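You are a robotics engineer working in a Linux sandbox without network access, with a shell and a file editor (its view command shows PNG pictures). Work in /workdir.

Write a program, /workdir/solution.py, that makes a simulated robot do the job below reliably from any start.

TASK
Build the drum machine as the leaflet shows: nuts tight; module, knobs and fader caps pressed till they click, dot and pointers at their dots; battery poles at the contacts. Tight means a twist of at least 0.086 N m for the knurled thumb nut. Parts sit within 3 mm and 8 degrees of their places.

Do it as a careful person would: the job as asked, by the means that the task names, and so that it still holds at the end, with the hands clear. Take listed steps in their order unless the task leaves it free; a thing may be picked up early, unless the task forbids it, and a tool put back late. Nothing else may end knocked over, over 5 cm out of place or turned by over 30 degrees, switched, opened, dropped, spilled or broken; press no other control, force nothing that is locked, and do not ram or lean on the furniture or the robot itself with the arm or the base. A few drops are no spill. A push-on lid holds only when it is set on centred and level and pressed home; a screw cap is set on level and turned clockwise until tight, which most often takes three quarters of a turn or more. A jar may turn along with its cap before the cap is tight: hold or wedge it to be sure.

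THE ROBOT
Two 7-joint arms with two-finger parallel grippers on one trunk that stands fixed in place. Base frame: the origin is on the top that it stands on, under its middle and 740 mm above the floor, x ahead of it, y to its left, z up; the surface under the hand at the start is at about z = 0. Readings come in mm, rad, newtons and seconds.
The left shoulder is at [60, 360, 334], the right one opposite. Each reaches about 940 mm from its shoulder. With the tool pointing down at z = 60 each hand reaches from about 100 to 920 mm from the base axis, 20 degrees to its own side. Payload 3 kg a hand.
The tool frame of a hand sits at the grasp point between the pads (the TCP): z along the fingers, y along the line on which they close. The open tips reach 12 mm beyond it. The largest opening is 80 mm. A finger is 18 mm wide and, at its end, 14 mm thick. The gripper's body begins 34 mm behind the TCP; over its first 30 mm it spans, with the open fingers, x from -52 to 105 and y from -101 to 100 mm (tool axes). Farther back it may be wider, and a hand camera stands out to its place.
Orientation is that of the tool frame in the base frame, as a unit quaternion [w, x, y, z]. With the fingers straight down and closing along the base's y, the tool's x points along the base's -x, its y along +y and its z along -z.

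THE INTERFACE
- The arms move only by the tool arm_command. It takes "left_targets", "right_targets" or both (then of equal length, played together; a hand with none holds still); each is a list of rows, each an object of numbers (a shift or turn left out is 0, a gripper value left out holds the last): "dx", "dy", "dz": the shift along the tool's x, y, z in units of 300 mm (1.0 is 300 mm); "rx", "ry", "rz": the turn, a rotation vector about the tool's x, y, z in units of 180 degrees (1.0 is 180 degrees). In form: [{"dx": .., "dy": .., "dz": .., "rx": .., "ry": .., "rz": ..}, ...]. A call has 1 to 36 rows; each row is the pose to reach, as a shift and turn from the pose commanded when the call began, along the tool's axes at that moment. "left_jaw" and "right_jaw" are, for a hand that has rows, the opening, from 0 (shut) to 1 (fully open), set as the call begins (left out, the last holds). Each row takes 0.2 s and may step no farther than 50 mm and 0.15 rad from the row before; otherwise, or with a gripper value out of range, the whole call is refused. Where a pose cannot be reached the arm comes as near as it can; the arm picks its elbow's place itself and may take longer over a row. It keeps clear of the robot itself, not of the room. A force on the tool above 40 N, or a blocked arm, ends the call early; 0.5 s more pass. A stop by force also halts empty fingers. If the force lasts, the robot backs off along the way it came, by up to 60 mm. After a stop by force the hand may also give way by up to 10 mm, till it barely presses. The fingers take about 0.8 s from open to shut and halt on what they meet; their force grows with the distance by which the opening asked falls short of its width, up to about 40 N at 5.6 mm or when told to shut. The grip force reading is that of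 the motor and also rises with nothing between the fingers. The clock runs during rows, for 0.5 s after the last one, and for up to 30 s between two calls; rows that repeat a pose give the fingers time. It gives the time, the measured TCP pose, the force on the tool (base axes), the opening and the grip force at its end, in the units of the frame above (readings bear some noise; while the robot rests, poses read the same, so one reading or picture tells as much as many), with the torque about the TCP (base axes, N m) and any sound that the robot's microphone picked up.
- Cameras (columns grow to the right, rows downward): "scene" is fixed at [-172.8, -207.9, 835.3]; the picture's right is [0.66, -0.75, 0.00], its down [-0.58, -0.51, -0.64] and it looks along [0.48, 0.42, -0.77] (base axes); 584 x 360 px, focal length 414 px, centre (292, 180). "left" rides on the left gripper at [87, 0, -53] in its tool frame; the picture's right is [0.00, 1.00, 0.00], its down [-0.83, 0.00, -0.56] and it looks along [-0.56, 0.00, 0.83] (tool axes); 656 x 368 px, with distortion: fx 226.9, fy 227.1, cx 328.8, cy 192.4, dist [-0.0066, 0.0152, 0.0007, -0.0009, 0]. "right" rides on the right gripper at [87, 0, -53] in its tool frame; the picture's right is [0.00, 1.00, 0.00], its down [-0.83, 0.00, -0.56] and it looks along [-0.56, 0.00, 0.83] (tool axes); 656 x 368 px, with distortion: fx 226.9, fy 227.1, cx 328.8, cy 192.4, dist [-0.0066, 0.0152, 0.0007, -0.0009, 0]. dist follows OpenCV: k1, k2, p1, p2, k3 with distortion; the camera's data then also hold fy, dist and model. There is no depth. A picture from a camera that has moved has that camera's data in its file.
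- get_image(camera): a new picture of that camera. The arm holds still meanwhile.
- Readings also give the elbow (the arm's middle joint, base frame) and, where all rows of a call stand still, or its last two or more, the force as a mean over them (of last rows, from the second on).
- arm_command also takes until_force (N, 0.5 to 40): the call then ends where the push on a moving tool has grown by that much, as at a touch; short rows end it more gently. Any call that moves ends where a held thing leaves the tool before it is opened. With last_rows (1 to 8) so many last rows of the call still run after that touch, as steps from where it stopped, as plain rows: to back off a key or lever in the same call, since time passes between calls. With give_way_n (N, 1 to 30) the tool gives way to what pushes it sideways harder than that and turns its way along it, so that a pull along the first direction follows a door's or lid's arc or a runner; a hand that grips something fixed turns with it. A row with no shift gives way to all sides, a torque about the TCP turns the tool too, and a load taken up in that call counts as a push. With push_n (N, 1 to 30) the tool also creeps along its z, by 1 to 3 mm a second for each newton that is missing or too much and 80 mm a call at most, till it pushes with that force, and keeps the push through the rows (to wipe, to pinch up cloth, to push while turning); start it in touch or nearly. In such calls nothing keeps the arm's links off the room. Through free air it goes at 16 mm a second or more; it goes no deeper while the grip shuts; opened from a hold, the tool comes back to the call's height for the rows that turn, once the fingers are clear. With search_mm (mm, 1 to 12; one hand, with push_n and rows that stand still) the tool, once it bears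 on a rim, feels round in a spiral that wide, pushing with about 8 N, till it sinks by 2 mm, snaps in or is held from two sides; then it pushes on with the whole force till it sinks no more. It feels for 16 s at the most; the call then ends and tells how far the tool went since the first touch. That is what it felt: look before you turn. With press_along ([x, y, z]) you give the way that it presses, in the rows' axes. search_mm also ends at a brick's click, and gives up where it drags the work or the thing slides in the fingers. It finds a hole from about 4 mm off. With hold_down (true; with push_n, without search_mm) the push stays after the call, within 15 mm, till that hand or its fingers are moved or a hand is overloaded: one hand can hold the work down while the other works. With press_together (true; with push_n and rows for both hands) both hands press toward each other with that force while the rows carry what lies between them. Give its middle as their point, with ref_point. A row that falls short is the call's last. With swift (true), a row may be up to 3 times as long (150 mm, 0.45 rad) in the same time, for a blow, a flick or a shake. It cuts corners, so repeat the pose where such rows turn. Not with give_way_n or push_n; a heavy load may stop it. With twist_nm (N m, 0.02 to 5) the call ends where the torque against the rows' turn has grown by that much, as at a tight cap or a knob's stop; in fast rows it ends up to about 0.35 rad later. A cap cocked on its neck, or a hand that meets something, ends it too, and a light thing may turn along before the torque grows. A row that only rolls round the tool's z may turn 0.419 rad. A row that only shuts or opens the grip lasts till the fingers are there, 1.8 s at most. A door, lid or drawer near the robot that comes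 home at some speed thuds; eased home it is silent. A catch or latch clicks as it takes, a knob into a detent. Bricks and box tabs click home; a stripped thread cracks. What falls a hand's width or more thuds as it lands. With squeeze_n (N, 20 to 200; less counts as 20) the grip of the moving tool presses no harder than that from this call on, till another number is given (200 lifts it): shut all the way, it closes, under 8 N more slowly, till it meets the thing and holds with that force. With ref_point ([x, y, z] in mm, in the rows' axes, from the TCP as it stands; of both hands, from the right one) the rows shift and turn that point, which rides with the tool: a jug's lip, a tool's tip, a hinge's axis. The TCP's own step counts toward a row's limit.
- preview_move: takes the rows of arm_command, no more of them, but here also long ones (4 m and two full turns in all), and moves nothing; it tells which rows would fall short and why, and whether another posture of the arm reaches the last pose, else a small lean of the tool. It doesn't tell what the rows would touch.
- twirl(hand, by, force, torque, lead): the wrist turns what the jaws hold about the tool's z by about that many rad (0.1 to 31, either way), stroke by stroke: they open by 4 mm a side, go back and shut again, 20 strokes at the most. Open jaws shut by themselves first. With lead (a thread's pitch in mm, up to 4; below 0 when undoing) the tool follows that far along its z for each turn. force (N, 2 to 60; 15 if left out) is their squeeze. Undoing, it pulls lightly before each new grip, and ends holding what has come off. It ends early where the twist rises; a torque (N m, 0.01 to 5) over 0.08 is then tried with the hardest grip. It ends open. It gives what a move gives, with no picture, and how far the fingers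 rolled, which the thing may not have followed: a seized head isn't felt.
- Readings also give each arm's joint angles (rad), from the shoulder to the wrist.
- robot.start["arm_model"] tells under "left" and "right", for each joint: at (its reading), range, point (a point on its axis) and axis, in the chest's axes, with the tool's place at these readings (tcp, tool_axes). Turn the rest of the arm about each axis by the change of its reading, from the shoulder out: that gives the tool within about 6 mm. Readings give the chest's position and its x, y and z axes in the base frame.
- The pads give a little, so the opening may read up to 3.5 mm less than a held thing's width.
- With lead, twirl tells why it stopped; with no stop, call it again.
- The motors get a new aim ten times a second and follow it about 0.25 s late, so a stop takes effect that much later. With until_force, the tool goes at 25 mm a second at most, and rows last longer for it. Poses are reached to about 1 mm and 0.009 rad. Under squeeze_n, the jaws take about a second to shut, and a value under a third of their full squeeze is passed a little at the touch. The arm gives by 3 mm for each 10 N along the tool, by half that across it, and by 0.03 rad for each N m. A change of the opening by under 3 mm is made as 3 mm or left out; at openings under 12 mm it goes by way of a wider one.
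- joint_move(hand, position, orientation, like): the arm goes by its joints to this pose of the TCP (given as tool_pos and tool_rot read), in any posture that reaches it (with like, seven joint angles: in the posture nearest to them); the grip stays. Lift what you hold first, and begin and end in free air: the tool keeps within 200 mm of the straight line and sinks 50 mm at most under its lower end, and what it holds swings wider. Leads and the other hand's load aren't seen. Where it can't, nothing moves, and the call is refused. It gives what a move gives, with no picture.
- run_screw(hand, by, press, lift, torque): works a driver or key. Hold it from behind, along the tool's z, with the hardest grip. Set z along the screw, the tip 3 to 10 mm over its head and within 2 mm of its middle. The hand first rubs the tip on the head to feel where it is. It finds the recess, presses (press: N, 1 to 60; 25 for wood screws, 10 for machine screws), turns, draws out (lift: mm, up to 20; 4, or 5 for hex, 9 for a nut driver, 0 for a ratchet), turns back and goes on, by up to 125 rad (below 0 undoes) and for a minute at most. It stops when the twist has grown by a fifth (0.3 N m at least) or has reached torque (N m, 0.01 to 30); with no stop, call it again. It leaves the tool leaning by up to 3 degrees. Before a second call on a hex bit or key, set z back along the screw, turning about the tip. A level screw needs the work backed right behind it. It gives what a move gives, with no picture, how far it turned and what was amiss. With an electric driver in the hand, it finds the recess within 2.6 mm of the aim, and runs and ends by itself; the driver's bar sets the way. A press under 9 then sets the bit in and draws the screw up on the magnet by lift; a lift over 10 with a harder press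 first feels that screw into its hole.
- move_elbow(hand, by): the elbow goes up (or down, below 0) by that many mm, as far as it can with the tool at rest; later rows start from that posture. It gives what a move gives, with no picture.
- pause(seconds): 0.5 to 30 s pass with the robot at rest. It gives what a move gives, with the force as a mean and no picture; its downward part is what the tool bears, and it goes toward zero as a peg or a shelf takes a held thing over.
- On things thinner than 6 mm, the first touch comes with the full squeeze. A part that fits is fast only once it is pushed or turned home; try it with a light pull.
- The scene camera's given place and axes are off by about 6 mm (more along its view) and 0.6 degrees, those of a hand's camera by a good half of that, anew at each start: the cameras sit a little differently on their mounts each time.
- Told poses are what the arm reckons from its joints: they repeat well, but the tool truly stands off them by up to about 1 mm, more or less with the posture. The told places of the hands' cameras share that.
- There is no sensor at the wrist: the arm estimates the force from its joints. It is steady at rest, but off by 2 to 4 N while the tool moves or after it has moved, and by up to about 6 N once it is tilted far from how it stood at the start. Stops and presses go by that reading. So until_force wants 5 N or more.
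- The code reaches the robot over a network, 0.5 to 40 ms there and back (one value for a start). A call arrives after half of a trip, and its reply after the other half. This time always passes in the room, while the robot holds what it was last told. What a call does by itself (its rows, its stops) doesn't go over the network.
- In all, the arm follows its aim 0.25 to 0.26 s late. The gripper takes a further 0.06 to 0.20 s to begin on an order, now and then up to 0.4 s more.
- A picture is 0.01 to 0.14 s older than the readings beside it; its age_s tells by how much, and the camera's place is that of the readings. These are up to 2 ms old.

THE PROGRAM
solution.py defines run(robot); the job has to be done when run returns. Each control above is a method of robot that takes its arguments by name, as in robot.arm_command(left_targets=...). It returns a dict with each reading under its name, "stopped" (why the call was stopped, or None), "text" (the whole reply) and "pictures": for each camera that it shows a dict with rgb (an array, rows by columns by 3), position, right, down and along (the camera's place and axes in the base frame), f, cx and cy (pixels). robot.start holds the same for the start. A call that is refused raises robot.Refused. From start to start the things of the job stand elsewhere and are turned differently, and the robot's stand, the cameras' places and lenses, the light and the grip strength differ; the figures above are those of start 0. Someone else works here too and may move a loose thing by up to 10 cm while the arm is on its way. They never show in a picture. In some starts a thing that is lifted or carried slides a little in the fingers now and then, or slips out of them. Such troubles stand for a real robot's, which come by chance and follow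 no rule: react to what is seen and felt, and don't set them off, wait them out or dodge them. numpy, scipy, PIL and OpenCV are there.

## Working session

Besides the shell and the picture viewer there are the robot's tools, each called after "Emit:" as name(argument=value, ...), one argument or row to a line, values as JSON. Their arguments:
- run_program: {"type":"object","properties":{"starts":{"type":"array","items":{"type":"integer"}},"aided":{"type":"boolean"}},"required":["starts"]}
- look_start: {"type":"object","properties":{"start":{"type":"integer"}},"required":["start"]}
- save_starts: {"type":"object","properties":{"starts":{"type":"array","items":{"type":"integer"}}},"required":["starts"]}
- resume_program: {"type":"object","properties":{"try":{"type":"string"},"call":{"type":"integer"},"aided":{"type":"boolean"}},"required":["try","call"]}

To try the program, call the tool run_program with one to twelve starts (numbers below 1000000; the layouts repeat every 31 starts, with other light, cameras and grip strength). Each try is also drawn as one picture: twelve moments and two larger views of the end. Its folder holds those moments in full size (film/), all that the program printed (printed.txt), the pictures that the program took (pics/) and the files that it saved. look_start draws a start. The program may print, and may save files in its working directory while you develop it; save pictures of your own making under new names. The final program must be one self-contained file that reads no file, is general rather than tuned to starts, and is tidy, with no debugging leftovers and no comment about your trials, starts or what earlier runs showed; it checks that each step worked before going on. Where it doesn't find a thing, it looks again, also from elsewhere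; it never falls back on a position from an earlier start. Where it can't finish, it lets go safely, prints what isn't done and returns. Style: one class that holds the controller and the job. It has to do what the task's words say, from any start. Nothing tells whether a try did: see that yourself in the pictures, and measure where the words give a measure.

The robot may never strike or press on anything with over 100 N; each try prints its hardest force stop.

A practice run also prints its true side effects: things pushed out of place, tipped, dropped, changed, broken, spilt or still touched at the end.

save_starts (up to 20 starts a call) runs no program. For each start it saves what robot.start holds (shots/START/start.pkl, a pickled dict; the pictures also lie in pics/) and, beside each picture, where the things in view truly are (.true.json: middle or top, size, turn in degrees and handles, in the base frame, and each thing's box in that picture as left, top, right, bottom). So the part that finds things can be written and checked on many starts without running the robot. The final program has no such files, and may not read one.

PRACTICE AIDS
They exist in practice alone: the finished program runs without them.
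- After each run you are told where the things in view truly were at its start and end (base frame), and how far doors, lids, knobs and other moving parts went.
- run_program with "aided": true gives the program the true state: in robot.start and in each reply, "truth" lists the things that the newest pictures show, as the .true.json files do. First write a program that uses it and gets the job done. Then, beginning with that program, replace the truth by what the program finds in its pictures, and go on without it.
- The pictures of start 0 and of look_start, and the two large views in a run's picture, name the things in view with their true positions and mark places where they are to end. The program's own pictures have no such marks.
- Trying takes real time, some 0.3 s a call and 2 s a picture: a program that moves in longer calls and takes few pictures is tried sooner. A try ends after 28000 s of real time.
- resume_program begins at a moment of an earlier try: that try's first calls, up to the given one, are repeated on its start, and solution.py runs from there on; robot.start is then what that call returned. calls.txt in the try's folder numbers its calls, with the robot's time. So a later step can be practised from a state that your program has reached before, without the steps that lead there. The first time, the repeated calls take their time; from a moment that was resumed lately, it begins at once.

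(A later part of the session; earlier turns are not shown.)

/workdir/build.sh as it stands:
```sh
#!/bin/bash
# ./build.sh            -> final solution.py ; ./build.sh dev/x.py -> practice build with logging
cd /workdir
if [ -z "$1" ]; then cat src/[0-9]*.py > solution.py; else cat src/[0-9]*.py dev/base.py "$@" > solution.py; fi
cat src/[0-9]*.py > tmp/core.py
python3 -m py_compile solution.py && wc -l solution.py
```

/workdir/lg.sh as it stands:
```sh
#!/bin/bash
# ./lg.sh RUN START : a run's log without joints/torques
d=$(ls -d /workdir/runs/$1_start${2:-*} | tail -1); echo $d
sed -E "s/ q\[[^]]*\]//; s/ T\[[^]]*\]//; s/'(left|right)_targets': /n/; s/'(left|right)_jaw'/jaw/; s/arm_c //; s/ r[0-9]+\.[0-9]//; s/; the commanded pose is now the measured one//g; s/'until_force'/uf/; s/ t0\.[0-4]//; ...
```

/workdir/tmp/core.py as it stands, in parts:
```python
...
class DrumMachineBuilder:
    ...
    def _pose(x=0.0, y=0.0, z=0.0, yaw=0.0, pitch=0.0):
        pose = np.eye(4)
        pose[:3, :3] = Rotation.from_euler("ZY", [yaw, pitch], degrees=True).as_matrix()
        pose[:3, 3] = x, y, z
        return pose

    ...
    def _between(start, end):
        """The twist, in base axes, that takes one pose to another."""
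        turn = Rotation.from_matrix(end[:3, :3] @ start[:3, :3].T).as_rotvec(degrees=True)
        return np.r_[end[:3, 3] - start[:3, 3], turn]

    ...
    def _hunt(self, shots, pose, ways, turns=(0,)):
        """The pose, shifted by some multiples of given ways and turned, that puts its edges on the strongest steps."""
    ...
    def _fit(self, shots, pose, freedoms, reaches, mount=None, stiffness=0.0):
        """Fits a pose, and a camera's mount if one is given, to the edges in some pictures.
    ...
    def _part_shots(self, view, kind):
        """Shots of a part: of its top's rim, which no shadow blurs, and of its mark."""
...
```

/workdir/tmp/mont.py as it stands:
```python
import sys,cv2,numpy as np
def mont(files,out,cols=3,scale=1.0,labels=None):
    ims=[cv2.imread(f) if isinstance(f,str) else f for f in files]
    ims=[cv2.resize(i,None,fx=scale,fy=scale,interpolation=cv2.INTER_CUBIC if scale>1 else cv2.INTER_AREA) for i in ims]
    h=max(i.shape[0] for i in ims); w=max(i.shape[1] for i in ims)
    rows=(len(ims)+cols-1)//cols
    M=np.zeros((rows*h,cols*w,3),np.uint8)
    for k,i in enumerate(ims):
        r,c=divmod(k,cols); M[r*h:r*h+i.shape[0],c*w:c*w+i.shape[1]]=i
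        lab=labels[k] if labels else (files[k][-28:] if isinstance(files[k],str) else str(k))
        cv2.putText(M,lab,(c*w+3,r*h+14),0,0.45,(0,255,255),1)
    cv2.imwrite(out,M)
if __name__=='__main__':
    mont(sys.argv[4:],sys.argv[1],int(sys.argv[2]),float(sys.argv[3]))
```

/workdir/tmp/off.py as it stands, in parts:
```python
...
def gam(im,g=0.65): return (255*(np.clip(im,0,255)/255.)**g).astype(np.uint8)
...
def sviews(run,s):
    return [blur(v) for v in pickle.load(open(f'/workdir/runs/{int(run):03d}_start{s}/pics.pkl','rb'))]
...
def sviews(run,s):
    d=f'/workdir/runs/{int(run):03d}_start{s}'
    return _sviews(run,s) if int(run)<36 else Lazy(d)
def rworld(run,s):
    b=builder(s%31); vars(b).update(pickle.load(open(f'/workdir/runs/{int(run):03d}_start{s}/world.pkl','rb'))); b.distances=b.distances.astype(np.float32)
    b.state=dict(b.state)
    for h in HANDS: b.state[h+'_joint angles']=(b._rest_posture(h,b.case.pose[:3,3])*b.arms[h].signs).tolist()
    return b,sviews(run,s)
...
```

```bash
cd /workdir && ./lg.sh 049 230 | awk '/passed its limit/ && !f {f=NR} {a[NR]=$0} END{for(i=f-14;i<f+12;i++) print a[i]}' | cut -c1-230
```

```text
 HOLD knob [0.75 0.86 -0.13 -0. 0. 0.28] True
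 fit 2 3 [301.27 85.48 0. ] y-93.2 d [-0.13 0.37 0. 0. 0. -0.22] 182 0.69
 fit 1 6 [301.61 85.09 -0.55] y-93.0 d [0.34 -0.39 -0.55 0.14 -0.09 0.16] 167 0.91
 #674 r {uf: 12, n3} -> [372.2 134.5 72.1] y-41.2 F[0.4, -0.3, -0.6] w18.2 g25.1 t1436 
 #675 r {n3} -> [372.7 134.2 72. ] y-41.2 F[-0.5, 0.1, -0.2] w18.2 g25.0 t1437 
 #676 r {n3} -> [372.4 134.5 71.9] y-41.2 F[0.0, -0.2, -1.2] w18.2 g24.6 t1438 
 ALIGNED [0.24 -0.01 -0.08 0.19 0.02 -0.18]
 #677 r {uf: 9, n8} -> [372.4 134.9 57.8] y-41.1 F[-3.5, -2.1, 3.3] w18.2 g25.3 t1440 
 INSERTED knob foot-rest 0.7 off [-0.24 0.41 1.98 -0.19 -0.02 0.28]
 #678 pic 109 right point knob
 fit 2 3 [372.16 135.85 42.11] y-88.6 d [-0.21 -0.24 0.45 -0.02 0.01 8.14] 26 0.7
 fit 1 3 [372.14 135.83 42.05] y-89.0 d [-0.01 -0.02 -0.06 0. -0. -0.45] 18 0.78
 HOLD knob [0.11 0.12 0.39 0. -0. -0.72] True
 POINTED [-54.48 67.84 42.37] y-0.4
 #679 r {'push_n': 24, n10} -> [372. 134.9 52.6] y-41.0 F[-0.9, -0.3, -1.0] w18.2 g25.6 t1442 STOP stopped in row 6 (right hand): the force on the tool passed its limit at 40 N heard: snap || stopped in row 6 (right hand): the for
 #680 r {n1, jaw: 24.2} -> [371.9 134.9 52.5] y-41.1 F[-1.2, -0.4, -1.3] w24.2 g0.0 t1443
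 #681 r {n4} -> [371.6 134.6 96.5] y-41.1 F[-0.5, -0.6, -1.3] w24.2 g0.0 t1444
 #682 pic 110 right verify knob
 fit 2 3 [301.64 85.5 0. ] y-93.2 d [0.03 0.4 0. 0. 0. -0.2 ] 204 0.86
 fit 1 6 [301.82 85.06 -0.35] y-93.0 d [0.18 -0.44 -0.35 0.1 -0.07 0.16] 137 0.88
 fit 2 3 [372.55 135.3 40.51] y-96.7 d [0. 0. 0.68 -0.01 -0.01 4.34] 34 0.72
 fit 1 3 [372.59 135.34 40.57] y-96.6 d [0.04 0.04 0.06 -0. -0. 0.09] 23 1.0
 ONSEAT knob [0.04 0.05 0.74 0. 0.01 -2.97]
 TRUTH drum machine case [301.0, 85.0, 26.0] -93.0 0 [0.0, 52.0]
 TRUTH black pointer knob [372.0, 135.0, 49.0] -96.0 0 [40.0, 57.0]
STEP 14 knob teal t1444 real 2735 call 682
```

```bash
cd /workdir && ./lg.sh 049 230 | awk '/^STEP 8 plate/ && !f {f=NR} /^STEP 9 nut/ && !g {g=NR} {a[NR]=$0} END{for(i=f;i<g;i++) print a[i]}' | grep -v "^ fit 1 3\|REFUSED" | cut -c1-190 | head -90
```

```text
STEP 8 plate cream t320 real 684 call 219
 #220 joint l {} -> [309.7 780.1 680.4] y54.5 t6.8 F[-0.9, 0.9, -1.8] w36.2 g0.1 t321 
 #221 joint r {} -> [332. 83.7 92.5] y87.0 F[-1.4, -0.4, -0.2] w33.0 g0.0 t322 
 #222 r {n1} -> [331.9 83.8 92.2] y87.0 F[-1.3, -0.6, -0.3] w33.0 g0.0 t323 
 #223 pic 47 right verify pad
 fit 2 3 [303.26 85.1 0. ] y-93.1 d [0.16 0.14 0. 0. 0. 0.04] 169 0.93
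 fit 1 6 [303.25 85.07 -0.02] y-93.1 d [-0.01 -0.03 -0.02 -0.04 0.02 0.02] 137 0.94
 HOVER right [272.98 418.27 0. ] y-137.4 grip [0. 29. 17.5] y180.0 t0.0 w 30 cost 1.8
 #224 joint l {} -> [282.6 725.7 720.7] y54.2 t5.0 F[0.2, -0.3, 0.8] w36.2 g0.1 t325 
 #225 joint r {} -> [311.1 317.7 93.6] y64.0 F[0.1, -0.8, -0.2] w33.0 g0.1 t327 
 #226 r {n3} -> [292.8 396.9 92.4] y42.3 F[-1.1, -0.9, -0.7] w33.0 g0.1 t328 
 #227 r {n1} -> [292.6 396.9 92.2] y42.5 F[-1.0, -0.4, -0.1] w33.0 g0.1 t329 
 #228 pic 48 right hover plate
 fit 1 6 [274.13 419.49 0.44] y-137.7 d [1.15 1.22 0.44 0.1 0.1 -0.24] 368 1.0
 #229 r {uf: 12, n4, jaw: 29.8} -> [293.4 398.2 17.6] y42.5 F[0.0, -0.3, -0.3] w30.1 g0.0 t333 
 #230 r {'squeeze_n': 200, n1, jaw: 0.0} -> [293.4 398.1 17.6] y42.5 F[0.0, -0.2, -0.3] w17.9 g25.0 t334 
 #231 pic 49 right grasp plate
 fit 1 6 [274.22 419.38 0.56] y-137.7 d [0.24 -0.28 0.11 0.05 0.02 -0.01] 291 1.0
 HELD [0.14 28.59 17.14] y-179.9
 #232 r {n2} -> [293.8 397. 91.5] y42.5 F[-0.1, 0.0, -4.8] w17.9 g25.1 t335 
 #233 r {n4} -> [363.5 327.4 137.6] y42.6 F[0.0, -0.8, -2.8] w17.8 g25.3 t336 
 #234 joint l {} -> [309.5 780.7 680.4] y54.2 t6.9 F[0.7, -0.7, 0.2] w36.2 g0.0 t339 
 #235 joint r {} -> [363.1 327. 181.1] y42.6 F[0.1, -0.8, -3.0] w17.8 g24.7 t340 
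 #236 joint r {} -> [332.1 82.9 136.7] y87.0 F[-0.4, -0.9, -3.0] w17.8 g24.9 t342 
 #237 joint r {} -> [331.2 83.4 92. ] y87.0 F[-0.4, -0.9, -1.9] w17.8 g24.6 t343 
 #238 r {n1} -> [331.3 83.1 91.8] y87.0 F[-0.1, -1.0, -1.9] w17.8 g24.6 t344 
 #239 pic 50 right seat plate
 fit 1 6 [304.71 90.01 76.53] y-93.3 t30.9 d [1.57 -3.28 -0.62 1.01 1.22 -0.24] 35 0.12
 fit 1 6 [304.21 89.75 74.2 ] y-93.6 t20.6 d [1.21 -0.86 -1.66 0.63 1.8 -0.49] 17 0.06
 fit 1 6 [303.52 84.79 75.42] y-93.2 t8.2 d [0.67 -2.95 0.36 -1.71 0.32 -0.03] 50 0.19
 fit 1 6 [305.7 84.23 75.73] y-93.2 t0.8 d [3. -0.56 0.96 0.05 0.56 -0.02] 60 0.21
 fit 1 6 [304.64 81.79 74.26] y-91.8 t10.5 d [2.1 -0.04 -0.73 -0.2 1.57 1.37] 39 0.13
 fit 1 6 [300.91 79.49 75.6 ] y-92.6 t19.8 d [-1.48 0.54 -0.14 0.25 -0.99 0.58] 26 0.09
 fit 1 6 [302.17 75.85 77.19] y-91.9 t29.4 d [-0.08 -0.39 0.23 0.71 0.04 1.32] 21 0.07
 HOLD plate [0. 0. 0. 0. 0. 0.] False
 #240 r {uf: 12, n3} -> [331.5 83.1 72.7] y87.0 F[-0.2, -1.2, -3.4] w17.8 g24.8 t345 
 #241 r {n3} -> [332.2 82.9 73.4] y87.0 F[-0.4, -1.8, -3.1] w17.8 g25.2 t346 
 #242 r {n3} -> [331.1 83.7 73.2] y87.0 F[-1.0, -1.1, -2.7] w17.8 g24.8 t348 
 #243 r {n3} -> [331.8 83.3 73.5] y87.0 F[-1.2, -0.5, -3.3] w17.8 g25.3 t349 
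 ALIGNED [0.01 0.14 -0.39 0.01 -0.03 0.08]
 #244 r {uf: 9, n10} -> [331.9 83.5 59.8] y87.0 F[-0.9, -1.1, -1.4] w17.8 g24.9 t351 STOP stopped in row 8 (right hand): TOUCH 
 INSERTED plate foot-rest 6.7 off [0.09 0.06 6.69 -0.01 0.03 -0.08]
TROUBLE attempt the plate does not go into its seat @ ['_insert', '_insert']
 #245 r {n3} -> [331.1 83.5 97. ] y87.0 F[-0.5, -1.6, -2.2] w17.8 g24.9 t352 
STEP 8 plate cream t352 real 759 call 245
RELAY right plate
 #246 joint l {} -> [285.1 739.9 711.9] y54.3 t5.8 F[-1.0, 0.0, -2.7] w36.2 g0.0 t356 
 #247 joint r {} -> [330.8 83.6 142.1] y87.0 F[-0.8, -0.4, -3.7] w17.8 g25.0 t357 
 #248 joint r {} -> [349.2 307.3 140.3] y51.7 F[-1.0, -0.6, -3.9] w17.8 g25.3 t359 
 #249 r {n1} -> [339.7 339.2 136.7] y45.3 F[-1.2, -1.4, -3.3] w17.8 g25.1 t360 
 #250 r {n2} -> [339.3 339.5 91.7] y45.3 F[-1.6, -1.4, -2.8] w17.8 g24.9 t361 
 #251 r {n1} -> [339.3 339.6 92.1] y45.3 F[-1.7, -1.6, -3.1] w17.8 g25.0 t362 
 #252 pic 51 right setdown
 #253 r {uf: 12, n2} -> [339.4 339.4 37.3] y45.3 F[0.1, -0.4, -2.1] w17.8 g24.5 t364 
 #254 r {uf: 8, n10} -> [339.8 339.9 23.8] y45.3 F[-1.1, -1.2, -2.2] w17.8 g24.9 t367 STOP stopped in row 8 (right hand): TOUCH 
 #255 r {n1, jaw: 25.8} -> [339.8 340. 23.9] y45.3 F[-1.0, -0.8, -0.2] w25.8 g0.0 t368 
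 #256 r {n4} -> [340.1 339.4 97. ] y45.3 F[-0.6, 0.2, -0.7] w25.8 g0.0 t369 
TROUBLE attempt the plate has to be taken anew @ ['_deliver', '_deliver']
STEP 8 plate cream t369 real 799 call 256
 #257 joint l {} -> [311.7 782.5 678.1] y54.6 t6.8 F[-1.1, 0.1, -1.7] w36.2 g0.1 t371 
 #258 joint r {} -> [303.2 84.8 115.1] y41.8 F[0.5, -0.7, -0.4] w25.8 g0.2 t374 
 #259 r {n1} -> [303.1 84.8 115. ] y41.8 F[-0.1, -1.1, -0.7] w25.8 g0.1 t374 
 #260 pic 52 right recover
 #261 joint r {} -> [303. 85.1 114.9] y-138.4 F[-0.4, -0.1, -1.4] w25.8 g0.2 t379 
 #262 r {n1} -> [303. 85.1 114.9] y-137.9 F[-0.4, 0.2, -1.0] w25.8 g0.0 t380 
 #263 pic 53 right recover
 #264 joint r {} -> [303.4 85.2 114.6] y131.8 F[-0.7, -0.8, -0.9] w25.8 g0.1 t383 
 #265 r {n1} -> [303.3 85.1 114.7] y132.0 F[-0.3, -1.2, -1.0] w25.8 g0.1 t383 
 #266 pic 54 right recover
 fit 2 3 [303.2 84.85 0. ] y-93.2 d [-0.05 -0.22 0. 0. 0. -0.1 ] 251 0.92
 fit 1 6 [303.18 84.86 0.03] y-93.1 d [-0.02 0. 0.03 0.03 -0.01 0.04] 165 0.94
 fit 2 3 [333.77 116.73 17.74] y-92.7 d [0.47 -0.53 -0.81 -0. -0. 0.43] 108 0.98
 ONSEAT battery [-0.19 0.22 -0.31 -0. -0. 0.43]
 ONSEAT pad [0.21 0.24 0. 0. -0. 0.29]
 ONSEAT pad [0.41 0.1 0. -0. -0. -0.04]
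 ONSEAT pad [0.41 -0.51 0. -0. 0. 0. ]
 ONSEAT pad [-0.01 0.45 0. 0. -0. 0.2 ]
 ONSEAT pad [0.26 0.27 0. -0. 0. -0.06]
 ONSEAT pad [0.07 -0.32 0. 0. -0. 0.02]
 fit 2 3 [303.43 84.69 0. ] y-93.3 d [0.25 -0.17 0. 0. 0. -0.12] 238 0.87
 fit 1 6 [303.44 84.7 0.11] y-93.3 d [0.01 0.01 0.11 0.03 -0.03 -0. ] 155 0.88
 fit 2 3 [303.23 84.83 0. ] y-93.1 d [-0.21 0.14 0. 0. 0. 0.15] 237 0.86
 fit 1 6 [303.24 84.84 -0.07] y-93.0 d [0.01 0.01 -0.07 -0.01 0.04 0.13] 157 0.89
 #267 joint r {} -> [332.4 83.7 92.4] y87.0 F[-1.1, 0.0, -0.8] w25.8 g0.1 t386 
 #268 r {n1} -> [332.3 83.7 92.5] y87.2 F[-0.9, 0.1, -0.4] w25.8 g0.0 t386 
 #269 pic 55 right recover
 fit 2 3 [303.18 84.79 0. ] y-93.1 d [-0.06 -0.05 0. 0. 0. -0.15] 167 0.93
 fit 1 6 [303.17 84.78 0.04] y-93.1 d [-0.02 -0.02 0.04 -0.02 0. 0.01] 135 0.94
 HOVER right [319.62 360.17 0. ] y-134.9 grip [0. 29. 17.5] y180.0 t0.0 w 30 cost 0.3
 #270 joint l {} -> [285.7 739.9 712.2] y54.3 t5.7 F[-0.7, -0.4, -0.4] w36.2 g0.1 t388 
```

```bash
cd /workdir && ./lg.sh 049 264 | grep "FOUND\|LOOSE"; ./lg.sh 049 264 | awk '/^STEP 8 plate/ && !f {f=NR} /^STEP 9 nut/ && !g {g=NR} {a[NR]=$0} END{for(i=f;i<g;i++) print a[i]}' | grep -v "^ fit 1 3\|REFUSED" | cut -c1-190 | head -75
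```

```text
FOUND case ('[315.8 -21.61 0. ] y-81.4', np.float64(0.9408983451536643))
FOUND plate ('[294.47 255.6 0. ] y-145.6', np.float64(1.0))
LOOSE 19 [('plate', 'cream', 1.0), ('knob', 'black', 4.1), ('knob', 'black', 3.1)]
FOUND plate None
FOUND plate ('[244.47 337.41 0. ] y-145.7', np.float64(0.9692671394799054))
STEP 8 plate cream t343 real 715 call 228
 #229 joint l {} -> [577.3 285.7 420.7] y-11.6 F[0.9, -0.6, 0.4] w32.4 g0.1 t346 
 #230 joint l {} -> [315.8 786.1 673.6] y54.5 t6.4 F[1.5, 0.1, 2.1] w32.4 g0.1 t349 
 #231 joint r {} -> [584.8 -396.2 465.5] y23.8 F[-1.1, -0.4, -1.5] w32.4 g0.1 t351 
 #232 joint r {} -> [342.2 -22.3 92.1] y97.7 F[-0.1, 0.7, 0.3] w32.4 g0.2 t353 
 #233 r {n1} -> [342.6 -22.2 92.4] y97.7 F[-0.2, 0.7, 0.4] w32.4 g0.0 t354 
 #234 pic 51 right verify pad
 fit 2 3 [315.07 -26.82 0. ] y-82.0 d [1.03 -0.94 0. 0. 0. 0.05] 159 0.94
 fit 1 6 [315.11 -26.79 -0.27] y-82.0 d [0.04 0.03 -0.27 -0.01 -0. 0.05] 132 0.94
 HOVER right [294.47 255.6 0. ] y-145.6 grip [0. 29. 17.5] y180.0 t0.0 w 30 cost 0.3
 #235 joint l {} -> [296.6 763. 694.9] y54.5 t6.8 F[1.8, 0.1, 0.5] w32.4 g0.1 t356 
 #236 joint r {} -> [310.8 231.5 92.7] y34.4 F[-0.3, -1.6, -1.2] w32.4 g0.1 t359 
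 #237 r {n1} -> [310.7 231.5 92.8] y34.4 F[0.1, -1.2, -1.5] w32.4 g0.1 t360 
 #238 pic 52 right hover plate
 fit 1 6 [292.15 258.13 1.83] y-145.2 t1.3 d [-2.33 2.53 1.83 1.3 0.08 0.42] 37 0.1
SEARCH ('plate', 'cream') ()
 #239 joint r {} -> [194.2 -98.5 351. ] y60.1 t29.7 F[-0.2, 0.7, -0.9] w32.4 g0.1 t362 
 #240 pic 53 right search
FOUND plate None
 #241 joint r {} -> [432.5 -36. 350.2] y29.9 t30.1 F[-2.1, 2.8, -1.8] w32.4 g0.0 t365 
 #242 pic 54 right search
 fit 1 6 [598.03 78.65 27.18] y25.7 t7.8 d [0.27 -2.57 0.18 0.33 -7.77 -4.07] 43 0.15
 fit 1 6 [591.78 77.69 26.42] y121.5 t8.8 d [-5.98 -3.53 -0.58 3.81 -7.94 1.41] 47 0.14
 fit 1 6 [602.58 78.33 27.54] y-145.9 t5.5 d [4.82 -2.88 0.54 -5.12 -1.88 4.02] 45 0.15
 fit 1 6 [597.29 80.18 25.97] y-63.8 t11.5 d [-0.47 -1.03 -1.03 -7.7 -8.52 -4.16] 43 0.13
 fit 1 6 [587.64 73.86 49.08] y26.6 t3.1 d [-0.32 -0.42 2.08 1.49 -2.7 -3.45] 39 0.13
 fit 1 6 [584.39 70.72 46.92] y119.7 t6.7 d [-3.57 -3.56 -0.08 2.56 -6.16 -0.39] 53 0.17
 fit 1 6 [587.55 71.4 45.77] y-146.5 t5.2 d [-0.41 -2.89 -1.23 0.99 -5.15 3.52] 28 0.1
 fit 1 6 [585.85 74.76 46.16] y-64.9 t11.0 d [-2.12 0.48 -0.84 -9.64 -5.36 -4.92] 41 0.13
FOUND plate ('[244.47 337.41 0. ] y-145.7', np.float64(0.9692671394799054))
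 HOVER right [244.47 337.41 0. ] y-145.7 grip [0. 29. 17.5] y180.0 t0.0 w 30 cost 1.0
 #243 joint l {} -> [288.7 748.4 706. ] y54.5 t6.3 F[1.7, -0.9, -0.4] w32.4 g0.1 t368 
 #244 joint r {} -> [282.4 298. 107.4] y33.7 t1.8 F[0.2, -0.7, -0.3] w32.4 g0.1 t370 
 #245 r {n1} -> [261.6 313.5 93. ] y34.2 F[0.1, 0.6, -0.8] w32.4 g0.0 t370 
 #246 r {n1} -> [261.3 313.4 93. ] y34.2 F[-0.1, 0.3, -0.7] w32.4 g0.1 t371 
 #247 pic 55 right hover plate
 fit 1 6 [244.4 336.29 0.33] y-145.7 d [-0.07 -1.12 0.33 0.11 -0.06 0.03] 363 0.98
 #248 r {uf: 12, n4, jaw: 29.8} -> [261. 312. 17.7] y34.2 F[0.8, 0.2, -0.2] w29.4 g0.1 t375 
 #249 r {'squeeze_n': 200, n1, jaw: 0.0} -> [261. 311.7 17.5] y34.2 F[0.6, -0.4, 1.5] w17.7 g43.8 t376 
 #250 pic 56 right grasp plate
 fit 1 6 [245.46 334.95 0.19] y-145.7 d [0.7 -0.82 -0.13 -0.02 0.03 -0.02] 293 0.99
 HELD [0.22 27.95 17.33] y179.9
 #251 r {n2} -> [262.5 311. 92.3] y34.2 t0.9 F[2.3, -0.9, -7.7] w17.9 g43.6 t377 
 #252 r {n4} -> [333.3 240.8 137.8] y34.2 t0.9 F[-3.1, 1.1, -4.8] w17.7 g44.0 t379 
 #253 joint l {} -> [316.4 786.9 673.8] y54.5 t6.8 F[0.3, -1.5, 0.9] w32.4 g0.0 t381 
 #254 joint r {} -> [332.7 241.5 183.1] y34.2 t0.8 F[-2.0, 1.1, -4.9] w17.7 g44.4 t381 
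 #255 joint r {} -> [342.4 -23.7 137.6] y97.9 t0.6 F[0.0, 2.3, -4.2] w17.7 g44.0 t384 
 #256 joint r {} -> [343.6 -17.2 101.4] y97.2 t0.8 F[-3.9, 13.6, 13.1] w17.9 g44.0 t385 
TROUBLE attempt the right hand did not arrive: it fell short @ ['_deliver', '_deliver', '_view_from', '_travel', '_cover', '_swing', '_expect_at']
STEP 8 plate cream t385 real 791 call 256
RELAY right plate
 #257 joint l {} -> [289.7 753.5 702.7] y54.5 t6.5 F[1.1, -0.7, -0.1] w32.4 g0.0 t389 
 #258 joint r {} -> [344. -17.7 145.4] y97.0 t0.9 F[0.1, 0.5, -3.7] w17.7 g44.6 t390 
 #259 joint r {} -> [328.2 278.7 137.2] y90.0 t0.5 F[0.0, -1.3, -3.7] w17.7 g43.9 t393 
 #260 joint r {} -> [328.2 279.4 92.7] y90.0 t0.6 F[0.0, 0.9, -4.4] w17.7 g43.9 t394 
 #261 r {n1} -> [328.1 279.1 92.5] y90.0 t0.5 F[0.4, 0.9, -4.4] w17.7 g44.1 t394 
 #262 pic 57 right setdown
 #263 r {uf: 12, n2} -> [327.9 279.8 38.6] y90.0 F[0.3, 0.2, 0.3] w17.7 g43.6 t397 
 #264 r {uf: 8, n10} -> [327.7 279.1 21.6] y90.0 F[-1.0, 0.3, -2.3] w17.7 g43.7 t400 STOP stopped in row 10 (right hand): TOUCH 
 #265 r {n1, jaw: 25.7} -> [327.8 279.1 21.7] y90.0 F[-0.9, 0.2, -0.7] w25.8 g0.0 t401 
 #266 r {n4} -> [328. 280. 96.8] y90.0 F[-0.2, 0.7, -2.4] w25.8 g0.1 t402 
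TROUBLE attempt the plate has to be taken anew @ ['_deliver', '_deliver']
STEP 8 plate cream t402 real 833 call 266
 #267 joint l {} -> [316.5 786.7 674. ] y54.4 t6.9 F[1.5, -1.0, 1.4] w32.4 g0.1 t404 
 #268 joint r {} -> [344.4 -23.3 92.6] y-82.0 F[-1.1, 0.9, -1.9] w25.8 g0.0 t408 
 #269 r {n1} -> [344.3 -23.3 92.4] y-81.9 F[-1.2, 1.0, -1.9] w25.8 g0.0 t408 
 #270 pic 58 right recover
 fit 2 3 [315.14 -26.58 0. ] y-82.1 d [0.03 0.21 0. 0. 0. -0.09] 153 0.92
 fit 1 6 [315.17 -26.6 0.01] y-82.0 d [0.03 -0.03 0.01 -0.02 -0.04 0.05] 120 0.89
 HOVER right [299.73 279.21 0. ] y-89.9 grip [0. 29. 17.5] y-0.0 t0.0 w 30 cost 1.0
 #271 joint l {} -> [290.5 753.2 703.3] y54.3 t6.3 F[1.8, 0.7, 0.3] w32.4 g0.1 t410 
 #272 joint r {} -> [329.1 279.1 92.6] y-89.8 F[-1.5, -0.1, -1.0] w25.8 g0.1 t418 
 #273 r {n1} -> [329.1 279. 92.6] y-89.8 F[-1.5, -0.1, -1.0] w25.8 g0.1 t419 
 #274 pic 59 right hover plate
 fit 1 6 [299.21 278.42 0.06] y-90.0 d [-0.52 -0.79 0.06 -0. -0.33 -0.04] 361 1.0
```

```bash
cd /workdir && ./build.sh dev/xlib.py dev/full.py >/dev/null; cd tmp && cat > t117.py <<'EOF'
from off import *
ims=[]
for s,ii in ((230,(49,50)),(264,(56,57))):
    V=sviews(49,s); ims.append(np.hstack([gam(V[i].raw)[...,::-1] for i in ii]))
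cv2.imwrite('a.png',np.vstack(ims))
EOF
python3 t117.py
```

```text
(no output)
```

View /workdir/tmp/a.png

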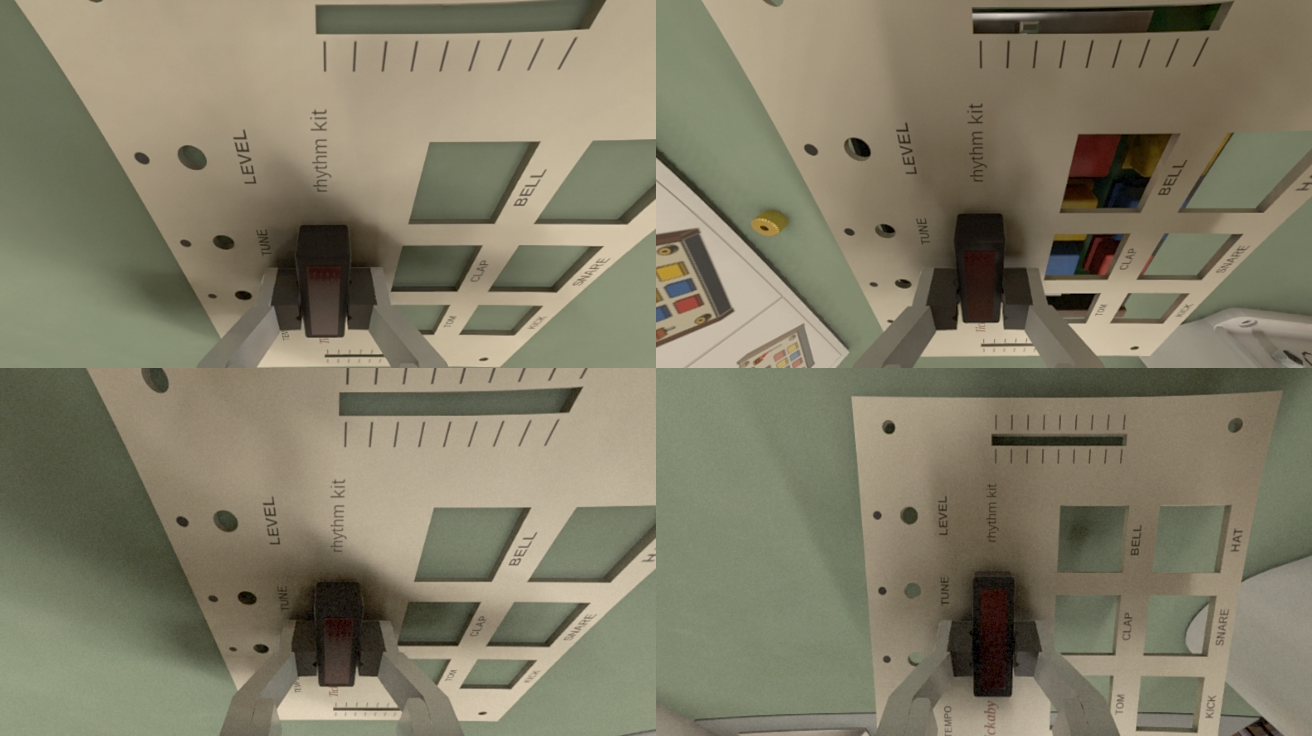

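```bash
cd /workdir/tmp && cat > t118.py <<'EOF'
from off import *
import time
def check(b,view,pose):
    shots=b._part_shots(view,'plate')
    ways=[(-view.tool[:3,2],np.arange(-10,2.5,1.0)),(view.tool[:3,0],np.arange(-4,4.5,2.0))]
    fits=[b._fit(shots,b._hunt(shots,view.tool@b._pose(pitch=swing)@pose,ways),np.eye(6),(9,6,3,2),stiffness=0.5) for swing in range(-40,41,5)]
    return fits
def check2(b,view,pose):
    shots=b._part_shots(view,'plate')
    return [b._fit(shots,view.tool@b._pose(pitch=swing)@b._pose(z=slide)@pose,np.eye(6),(9,6,3,2),stiffness=0.5) for swing in range(-35,36,7) for slide in (0,4,8)]
def old(b,view,pose):
    shots=b._part_shots(view,'plate')
    return [b._fit(shots,view.tool@b._pose(pitch=swing)@pose,np.eye(6),(9,6,3,2),stiffness=0.5) for swing in range(-30,31,10)]
for d in sorted(glob.glob('/workdir/runs/04[126789]_start*')):
    run,s=d.split('/')[-1].split('_start'); s=int(s)
    b,V=rworld(run,s)
    for k in V.meta:
        if getattr(k,'held',None) and k.held[0]=='plate':
            v=V[k.index]; out=[]
            for f in (old,check,check2):
                t=time.time(); F=f(b,v,k.held[1]); best=max(F,key=lambda f:f.matched)
                tw=b._between(k.held[1],np.linalg.inv(v.tool)@best.pose)
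                out.append((best.share,sum(x.matched>.9*best.matched for x in F),tw,time.time()-t))
            if out[0][0]<.85 or np.abs(out[2][2]).max()>3:
                print(run,s,k.index,k.tag,' | '.join(f"{o[0]:.2f} n{o[1]} {o[2].round(0)} {o[3]:.1f}s" for o in out),flush=True)
EOF
python3 t118.py
```

```text
041 101 64 seat plate 0.89 n2 [ 3. -0.  2.  1. 15.  0.] 0.2s | 0.89 n1 [ 3. -0.  2.  1. 15.  0.] 0.5s | 0.89 n3 [ 3. -0.  2.  1. 15.  0.] 0.8s
041 101 65 seat plate 0.84 n1 [ 0.  0.  0. -0.  0. -0.] 0.2s | 0.84 n2 [ 0.  0.  0. -0.  0. -0.] 0.6s | 0.84 n2 [ 0.  0.  0. -0.  0. -0.] 0.9s
041 117 100 seat plate 0.84 n1 [ 1.  0.  0.  0. -0.  0.] 0.2s | 0.84 n2 [ 1.  0.  0.  0. -0.  0.] 0.6s | 0.84 n4 [ 1.  0.  0.  0. -0.  0.] 0.9s
041 119 116 seat plate 0.86 n2 [ -3.   0.   0.   0. -14.   0.] 0.2s | 0.86 n3 [ -3.   0.   0.   0. -14.   0.] 0.6s | 0.86 n5 [ -3.   0.   0.   0. -14.   0.] 0.8s
041 121 90 seat plate 0.85 n1 [-0.  0.  1. -0.  0.  0.] 0.2s | 0.85 n2 [-0.  0.  1. -0.  0.  0.] 0.6s | 0.85 n4 [-0.  0.  1. -0.  0.  0.] 0.9s
042 124 65 seat plate 0.76 n1 [ 0.  0. -0. -0. -0. -0.] 0.2s | 0.76 n2 [ 0.  0. -0. -0. -0. -0.] 0.6s | 0.76 n3 [ 0.  0. -0.  0. -0. -0.] 0.8s
042 126 62 setdown 0.66 n1 [-0.  0. -0. -0. -0.  0.] 0.2s | 0.66 n3 [-0.  0. -0. -0. -0.  0.] 0.5s | 0.66 n2 [-0.  0. -0. -0. -0.  0.] 0.8s
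042 134 65 setdown 0.68 n1 [ 0. -0. -0.  0.  0.  0.] 0.2s | 0.68 n2 [ 0. -0. -0.  0.  0.  0.] 0.5s | 0.68 n1 [ 0. -0. -0.  0.  0.  0.] 0.8s
046 155 71 seat plate 0.75 n1 [ 0.  1. -0. -0. -0.  0.] 0.2s | 0.75 n3 [ 0.  1. -0. -0. -0.  0.] 0.5s | 0.75 n3 [ 0.  1. -0. -0. -0.  0.] 0.8s
046 165 68 setdown 0.65 n1 [ 0. -0.  0.  0. -0.  0.] 0.2s | 0.65 n2 [ 0. -0.  0.  0. -0.  0.] 0.5s | 0.65 n1 [ 0. -0.  0.  0. -0.  0.] 0.8s
046 165 72 seat plate 0.76 n1 [-0.  1.  0. -0.  0. -0.] 0.2s | 0.76 n3 [-0.  1.  0. -0.  0. -0.] 0.6s | 0.76 n3 [-1.  1.  0. -0.  0. -0.] 0.8s
046 171 61 seat plate 0.76 n1 [ 0. -1. -0.  0.  0.  0.] 0.2s | 0.76 n3 [ 0. -1. -0.  0.  0.  0.] 0.5s | 0.76 n4 [ 0. -1. -0.  0.  0.  0.] 0.8s
047 190 74 seat plate 0.86 n2 [ -3.   0.   0.   0. -17.  -0.] 0.2s | 0.86 n4 [ -3.   0.   0.   0. -17.  -0.] 0.6s | 0.86 n5 [ -3.   0.   0.   0. -17.  -0.] 0.8s
047 192 71 seat plate 0.83 n1 [ 0.  1.  0.  0.  0. -0.] 0.2s | 0.83 n1 [ 0.  1.  0.  0.  0. -0.] 0.7s | 0.83 n3 [ 0.  1.  0.  0.  0. -0.] 0.9s
047 195 66 seat plate 0.88 n1 [ 3. -0.  3. -0. 16.  0.] 0.2s | 0.88 n2 [ 3. -0.  3. -0. 16.  0.] 0.6s | 0.88 n4 [ 3. -0.  3. -0. 16.  0.] 0.9s
047 195 67 seat plate 0.77 n1 [ 0.  0. -0. -0.  0. -0.] 0.2s | 0.77 n3 [ 0.  0. -0. -0.  0. -0.] 0.6s | 0.77 n4 [ 0.  0. -0. -0.  0.  0.] 0.8s
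047 204 60 setdown 0.52 n1 [-0.  0. -0. -0. -0. -0.] 0.2s | 0.52 n1 [-0.  0. -0. -0. -0. -0.] 0.5s | 0.52 n1 [-0.  0. -0. -0. -0. -0.] 0.8s
047 204 64 seat plate 0.78 n1 [ 1. -1. -0. -0.  0. -0.] 0.2s | 0.78 n3 [ 1. -1. -0. -0.  0. -0.] 0.6s | 0.78 n4 [ 1. -1. -0. -0.  0. -0.] 0.8s
047 209 54 setdown 0.65 n1 [ 0. -0. -0.  0.  0. -0.] 0.2s | 0.65 n2 [ 0. -0. -0.  0.  0. -0.] 0.6s | 0.65 n2 [ 0. -0. -0.  0.  0. -0.] 0.9s
047 210 90 seat plate 0.92 n1 [-2.  1.  6.  0. -0.  0.] 0.2s | 0.92 n4 [-2.  1.  6.  0. -0.  0.] 0.6s | 0.92 n6 [-2.  1.  6.  0. -0.  0.] 0.8s
048 218 54 setdown 0.78 n1 [ 0.  0. -0. -0.  0. -0.] 0.2s | 0.78 n1 [ 0.  0. -0. -0.  0. -0.] 0.6s | 0.78 n2 [ 0.  0. -0. -0.  0. -0.] 0.8s
048 218 58 seat plate 0.83 n2 [-1. -0.  0.  0.  0. -0.] 0.2s | 0.83 n3 [-1. -0.  0.  0.  0. -0.] 0.6s | 0.83 n5 [-1. -0.  0.  0.  0. -0.] 0.8s
048 220 54 seat plate 0.84 n1 [ 0.  0. -0.  0.  0.  0.] 0.2s | 0.84 n3 [ 0.  0. -0.  0.  0.  0.] 0.6s | 0.85 n4 [-0.  0. -0.  0.  0.  0.] 0.9s
048 222 61 seat plate 0.86 n2 [ 2. -0.  1.  0. 16. -0.] 0.2s | 0.86 n1 [ 2. -0.  1.  0. 16. -0.] 0.6s | 0.86 n2 [ 2. -0.  1.  0. 16. -0.] 0.9s
048 222 62 seat plate 0.82 n1 [ 0.  0. -0. -0. -0. -0.] 0.2s | 0.82 n2 [ 0.  0. -0. -0. -0. -0.] 0.6s | 0.82 n2 [ 0.  0. -0. -0. -0. -0.] 0.9s
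048 224 63 seat plate 0.83 n1 [-0. -0.  0.  0. -0.  0.] 0.2s | 0.83 n2 [-0. -0.  0.  0. -0.  0.] 0.6s | 0.83 n4 [-0. -0.  0.  0. -0.  0.] 0.9s
048 230 51 seat plate 0.84 n1 [ 1. -0.  0. -0. -0.  0.] 0.2s | 0.84 n3 [ 1. -0.  0. -0. -0.  0.] 0.6s | 0.84 n4 [ 1. -0.  0. -0. -0.  0.] 1.0s
048 244 58 setdown 0.73 n1 [ 0. -0. -0.  0.  0.  0.] 0.2s | 0.73 n2 [ 0. -0. -0.  0.  0.  0.] 0.6s | 0.73 n2 [ 0. -0. -0.  0.  0.  0.] 0.9s
049 230 50 seat plate 0.21 n1 [ 0. -3. -1. -1. -0.  0.] 0.2s | 0.95 n3 [ 0.  0.  6.  0. -0.  0.] 0.6s | 0.95 n5 [ 0. -0.  6.  0. -0.  0.] 0.9s
049 230 51 setdown 0.21 n1 [ 0. -2.  1. -1. -2.  0.] 0.2s | 0.91 n2 [ 0. -0.  6. -0. -0.  0.] 0.6s | 0.91 n2 [ 0. -0.  6. -0. -0.  0.] 0.9s
049 230 58 seat plate 0.83 n1 [ 0. -0. -0. -0. -0.  0.] 0.2s | 0.83 n2 [ 0. -0. -0. -0. -0.  0.] 0.6s | 0.83 n3 [ 0. -0. -0. -0. -0.  0.] 0.9s
049 236 62 setdown 0.76 n1 [ 0. -0. -0.  0.  0. -0.] 0.2s | 0.76 n2 [ 0. -0. -0.  0.  0. -0.] 0.6s | 0.76 n2 [ 0. -0. -0.  0.  0. -0.] 0.9s
049 247 58 setdown 0.53 n1 [ 8. -0.  9.  0. 21.  0.] 0.2s | 0.52 n1 [ 8.  0.  9.  0. 21. -0.] 0.6s | 0.54 n1 [ 8.  0.  9.  0. 21. -0.] 0.9s
049 264 57 setdown 0.78 n1 [ -5.   1.   3.   0. -26.   0.] 0.2s | 0.78 n2 [ -5.   1.   3.   0. -26.   0.] 0.7s | 0.78 n5 [ -5.   1.   3.   0. -26.   0.] 1.1s
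049 264 61 seat plate 0.81 n1 [-0.  0.  0. -0.  0. -0.] 0.2s | 0.81 n3 [-0.  0.  0. -0. -0. -0.] 0.6s | 0.81 n4 [-0.  0.  0. -0. -0. -0.] 0.9s
049 5 21 seat plate 0.86 n2 [ 3. -1.  3.  0. 15.  0.] 0.2s | 0.86 n2 [ 3. -1.  3.  0. 15.  0.] 0.6s | 0.86 n4 [ 3. -1.  3.  0. 15.  0.] 0.9s
049 5 22 seat plate 0.82 n1 [ 0. -0. -0. -0.  0. -0.] 0.2s | 0.82 n2 [ 0. -0. -0. -0.  0. -0.] 0.6s | 0.82 n2 [ 0. -0. -0. -0.  0. -0.] 0.9s
049 9 21 seat plate 0.80 n1 [ -2.   0.   3.   0. -15.  -0.] 0.2s | 0.80 n3 [ -2.   0.   3.   0. -15.  -0.] 0.6s | 0.80 n5 [ -2.   0.   3.   0. -15.  -0.] 0.9s
```

```bash
cd /workdir && cat src/10_geom.py src/20_kin.py; python3 -m pyflakes --version; cat src/[0-9]*.py | awk 'length>120' | wc -l;  cat src/[0-9]*.py | awk 'length>130' | wc -l
```

```text
    # ------------------------------------------------------------------ geometry

    @staticmethod
    def _pose(x=0.0, y=0.0, z=0.0, yaw=0.0, pitch=0.0):
        pose = np.eye(4)
        pose[:3, :3] = Rotation.from_euler("ZY", [yaw, pitch], degrees=True).as_matrix()
        pose[:3, 3] = x, y, z
        return pose

    @classmethod
    def _down(cls, x, y, z, yaw=0.0, pitch=0.0):
        """A tool pose with the fingers down; at yaw 0 the camera is on the side of -x."""
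        return cls._pose(x, y, z, yaw, pitch) @ POINTING_DOWN

    @staticmethod
    def _shifted(pose, x=0.0, y=0.0, z=0.0):
        pose = pose.copy()
        pose[:3, 3] += x, y, z
        return pose

    @staticmethod
    def _twisted(pose, twist):
        """The pose shifted by twist[:3] and turned about its origin by twist[3:] (degrees)."""
        pose = pose.copy()
        pose[:3, :3] = cv2.Rodrigues(np.radians(twist[3:6]))[0] @ pose[:3, :3]
        pose[:3, 3] += twist[:3]
        return pose

    @staticmethod
    def _between(start, end):
        """The twist, in base axes, that takes one pose to another."""
        turn = Rotation.from_matrix(end[:3, :3] @ start[:3, :3].T).as_rotvec(degrees=True)
        return np.r_[end[:3, 3] - start[:3, 3], turn]

    @staticmethod
    def _apply(pose, points):
        return np.asarray(points, float) @ pose[:3, :3].T + pose[:3, 3]

    @staticmethod
    def _yaw(pose):
        return np.degrees(np.arctan2(-pose[0, 1], pose[1, 1]))

    @staticmethod
    def _ring(length, width, x=0.0, y=0.0, z=0.0):
        """Corners of a level rectangle, or of a circle if the width is 0, anticlockwise."""
        if width:
            flat = np.array([[1, -1], [1, 1], [-1, 1], [-1, -1]]) * [length / 2, width / 2]
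        else:
            angles = np.linspace(0, 2 * np.pi, 24, endpoint=False)
            flat = np.c_[np.cos(angles), np.sin(angles)] * length / 2
        return np.c_[flat + [x, y], np.full(len(flat), z)]

    @classmethod
    def _corners(cls, *solids):
        return np.vstack([cls._ring(length, width, x, y, z)
                          for length, width, foot, top, x, y, _ in solids for z in (foot, top)])

    @staticmethod
    def _along(ring, spacing, margin=0.0):
        """Points on a closed polygon with their directions, as rows of six numbers."""
        rows = []
        for start, end in zip(ring, np.roll(ring, -1, axis=0)):
            length = np.linalg.norm(end - start)
            count = max(1, int((length - 2 * margin) / spacing))
            steps = margin + (np.arange(count) + 0.5) * (length - 2 * margin) / count
            way = (end - start) / length
            rows.append(np.c_[start + steps[:, None] * way, np.tile(way, (count, 1))])
        return np.vstack(rows)

    # ------------------------------------------------------------------ kinematics

    def _read_arm(self, hand):
        """Shoulder, joint ranges and the signs that mirror this arm into a common convention."""
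        model = self.robot.start["arm_model"][hand]
        mirror = np.sign(model["axis"][0][2])
        signs = np.array([mirror, 1, mirror, 1, mirror, 1, mirror])
        shoulder = np.array(model["point"][1]) + [0, 0, self.robot.start["chest position"][2]]
        return SimpleNamespace(shoulder=shoulder, signs=signs, side=np.sign(shoulder[1]),
                               limits=np.sort(np.array(model["range"]) * signs[:, None]) + [0.05, -0.05])

    def _joints(self, hand):
        return np.array(self.state[hand + "_joint angles"]) * self.arms[hand].signs

    def _tool(self, hand):
        w, x, y, z = self.state[hand + "_tool_rot"]
        pose = np.eye(4)
        pose[:3, :3] = Rotation.from_quat([x, y, z, w]).as_matrix()
        pose[:3, 3] = self.state[hand + "_tool_pos"]
        return pose

    @staticmethod
    def _turns(axis, angles):
        """Rotation matrices about y or z, one for each angle."""
        cos, sin = np.cos(angles), np.sin(angles)
        zero, one = np.zeros_like(cos), np.ones_like(cos)
        rows = ([cos, -sin, zero, sin, cos, zero, zero, zero, one] if axis == "z"
                else [cos, zero, sin, zero, one, zero, -sin, zero, cos])
        return np.stack(rows, -1).reshape(-1, 3, 3)

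    def _chain(self, hand, joints):
        """Link rotations, elbow, wrist and tool poses for rows of joint angles."""
        joints = np.atleast_2d(joints)
        links, turn = [], np.eye(3)
        for axis, angles in zip("zyzyzyz", joints.T):
            turn = turn @ self._turns(axis, angles)
            links.append(turn)
        elbow = self.arms[hand].shoulder + links[2] @ UPPER_ARM
        wrist = elbow + links[3] @ FOREARM
        tool = np.tile(np.eye(4), (len(joints), 1, 1))
        tool[:, :3, :3], tool[:, :3, 3] = links[6], wrist + links[5] @ WRIST
        return SimpleNamespace(links=links, elbow=elbow, wrist=wrist, tool=tool)

    def _solve(self, hand, pose):
        """All postures that reach a pose, in closed form for a sweep of the last joint."""
        arm = self.arms[hand]
        q7 = np.tile(np.arange(*arm.limits[6], 0.02), 2)
        branch = np.repeat([1, -1], len(q7) // 2)
        link6 = pose[:3, :3] @ self._turns("z", -q7)
        back = arm.shoulder - pose[:3, 3] + link6 @ WRIST
        upper, fore = np.linalg.norm(UPPER_ARM), np.linalg.norm(FOREARM)
        straight = np.arctan2(*UPPER_ARM[::2]) - np.arctan2(*FOREARM[::2])
        with np.errstate(invalid="ignore"):
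            q4 = straight + np.arccos(((back ** 2).sum(1) - upper ** 2 - fore ** 2) / (2 * upper * fore))
            seen4 = -(self._turns("y", -q4) @ UPPER_ARM + FOREARM)
            seen6 = np.einsum("nji,nj->ni", link6, back)
            q6 = (branch * np.arccos(seen4[:, 2] / np.hypot(seen6[:, 0], seen6[:, 2]))
                  - np.arctan2(seen6[:, 0], seen6[:, 2]))
        seen5 = np.einsum("nij,nj->ni", self._turns("y", q6), seen6)
        q5 = np.arctan2(0.0, seen4[:, 0]) - np.arctan2(seen5[:, 1], seen5[:, 0])
        link3 = link6 @ self._turns("y", -q6) @ self._turns("z", -q5) @ self._turns("y", -q4)
        found = []
        for lean in (1, -1):
            q1 = np.arctan2(lean * link3[:, 1, 2], lean * link3[:, 0, 2])
            q2 = lean * np.arccos(np.clip(link3[:, 2, 2], -1, 1))
            q3 = np.arctan2(lean * link3[:, 2, 1], -lean * link3[:, 2, 0])
            found.append(np.c_[q1, q2, q3, q4, q5, q6, q7])
        found = np.vstack(found)
        found[:, :6] = (found[:, :6] + np.pi) % (2 * np.pi) - np.pi
        return found[((found >= arm.limits[:, 0]) & (found <= arm.limits[:, 1])).all(1)]

    def _strain(self, hand, joints):
        """How awkward postures are: twisted, with the elbow low, or near a joint's end."""
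        limits = self.arms[hand].limits
        slack = np.minimum(joints - limits[:, 0], limits[:, 1] - joints)
        slack[:, 3] = np.minimum(2 * slack[:, 3], joints[:, 3] - 0.45)
        sideways = np.abs(self._chain(hand, joints).links[3][:, 2, 1])
        return (0.3 * np.abs(joints[:, 2]) + 0.5 * np.abs(joints[:, 4]) + 4 * sideways ** 2
                + 60 * (np.maximum(0.2 - slack, 0) ** 2).sum(1))

32
3
python3.13: No module named pyflakes
```

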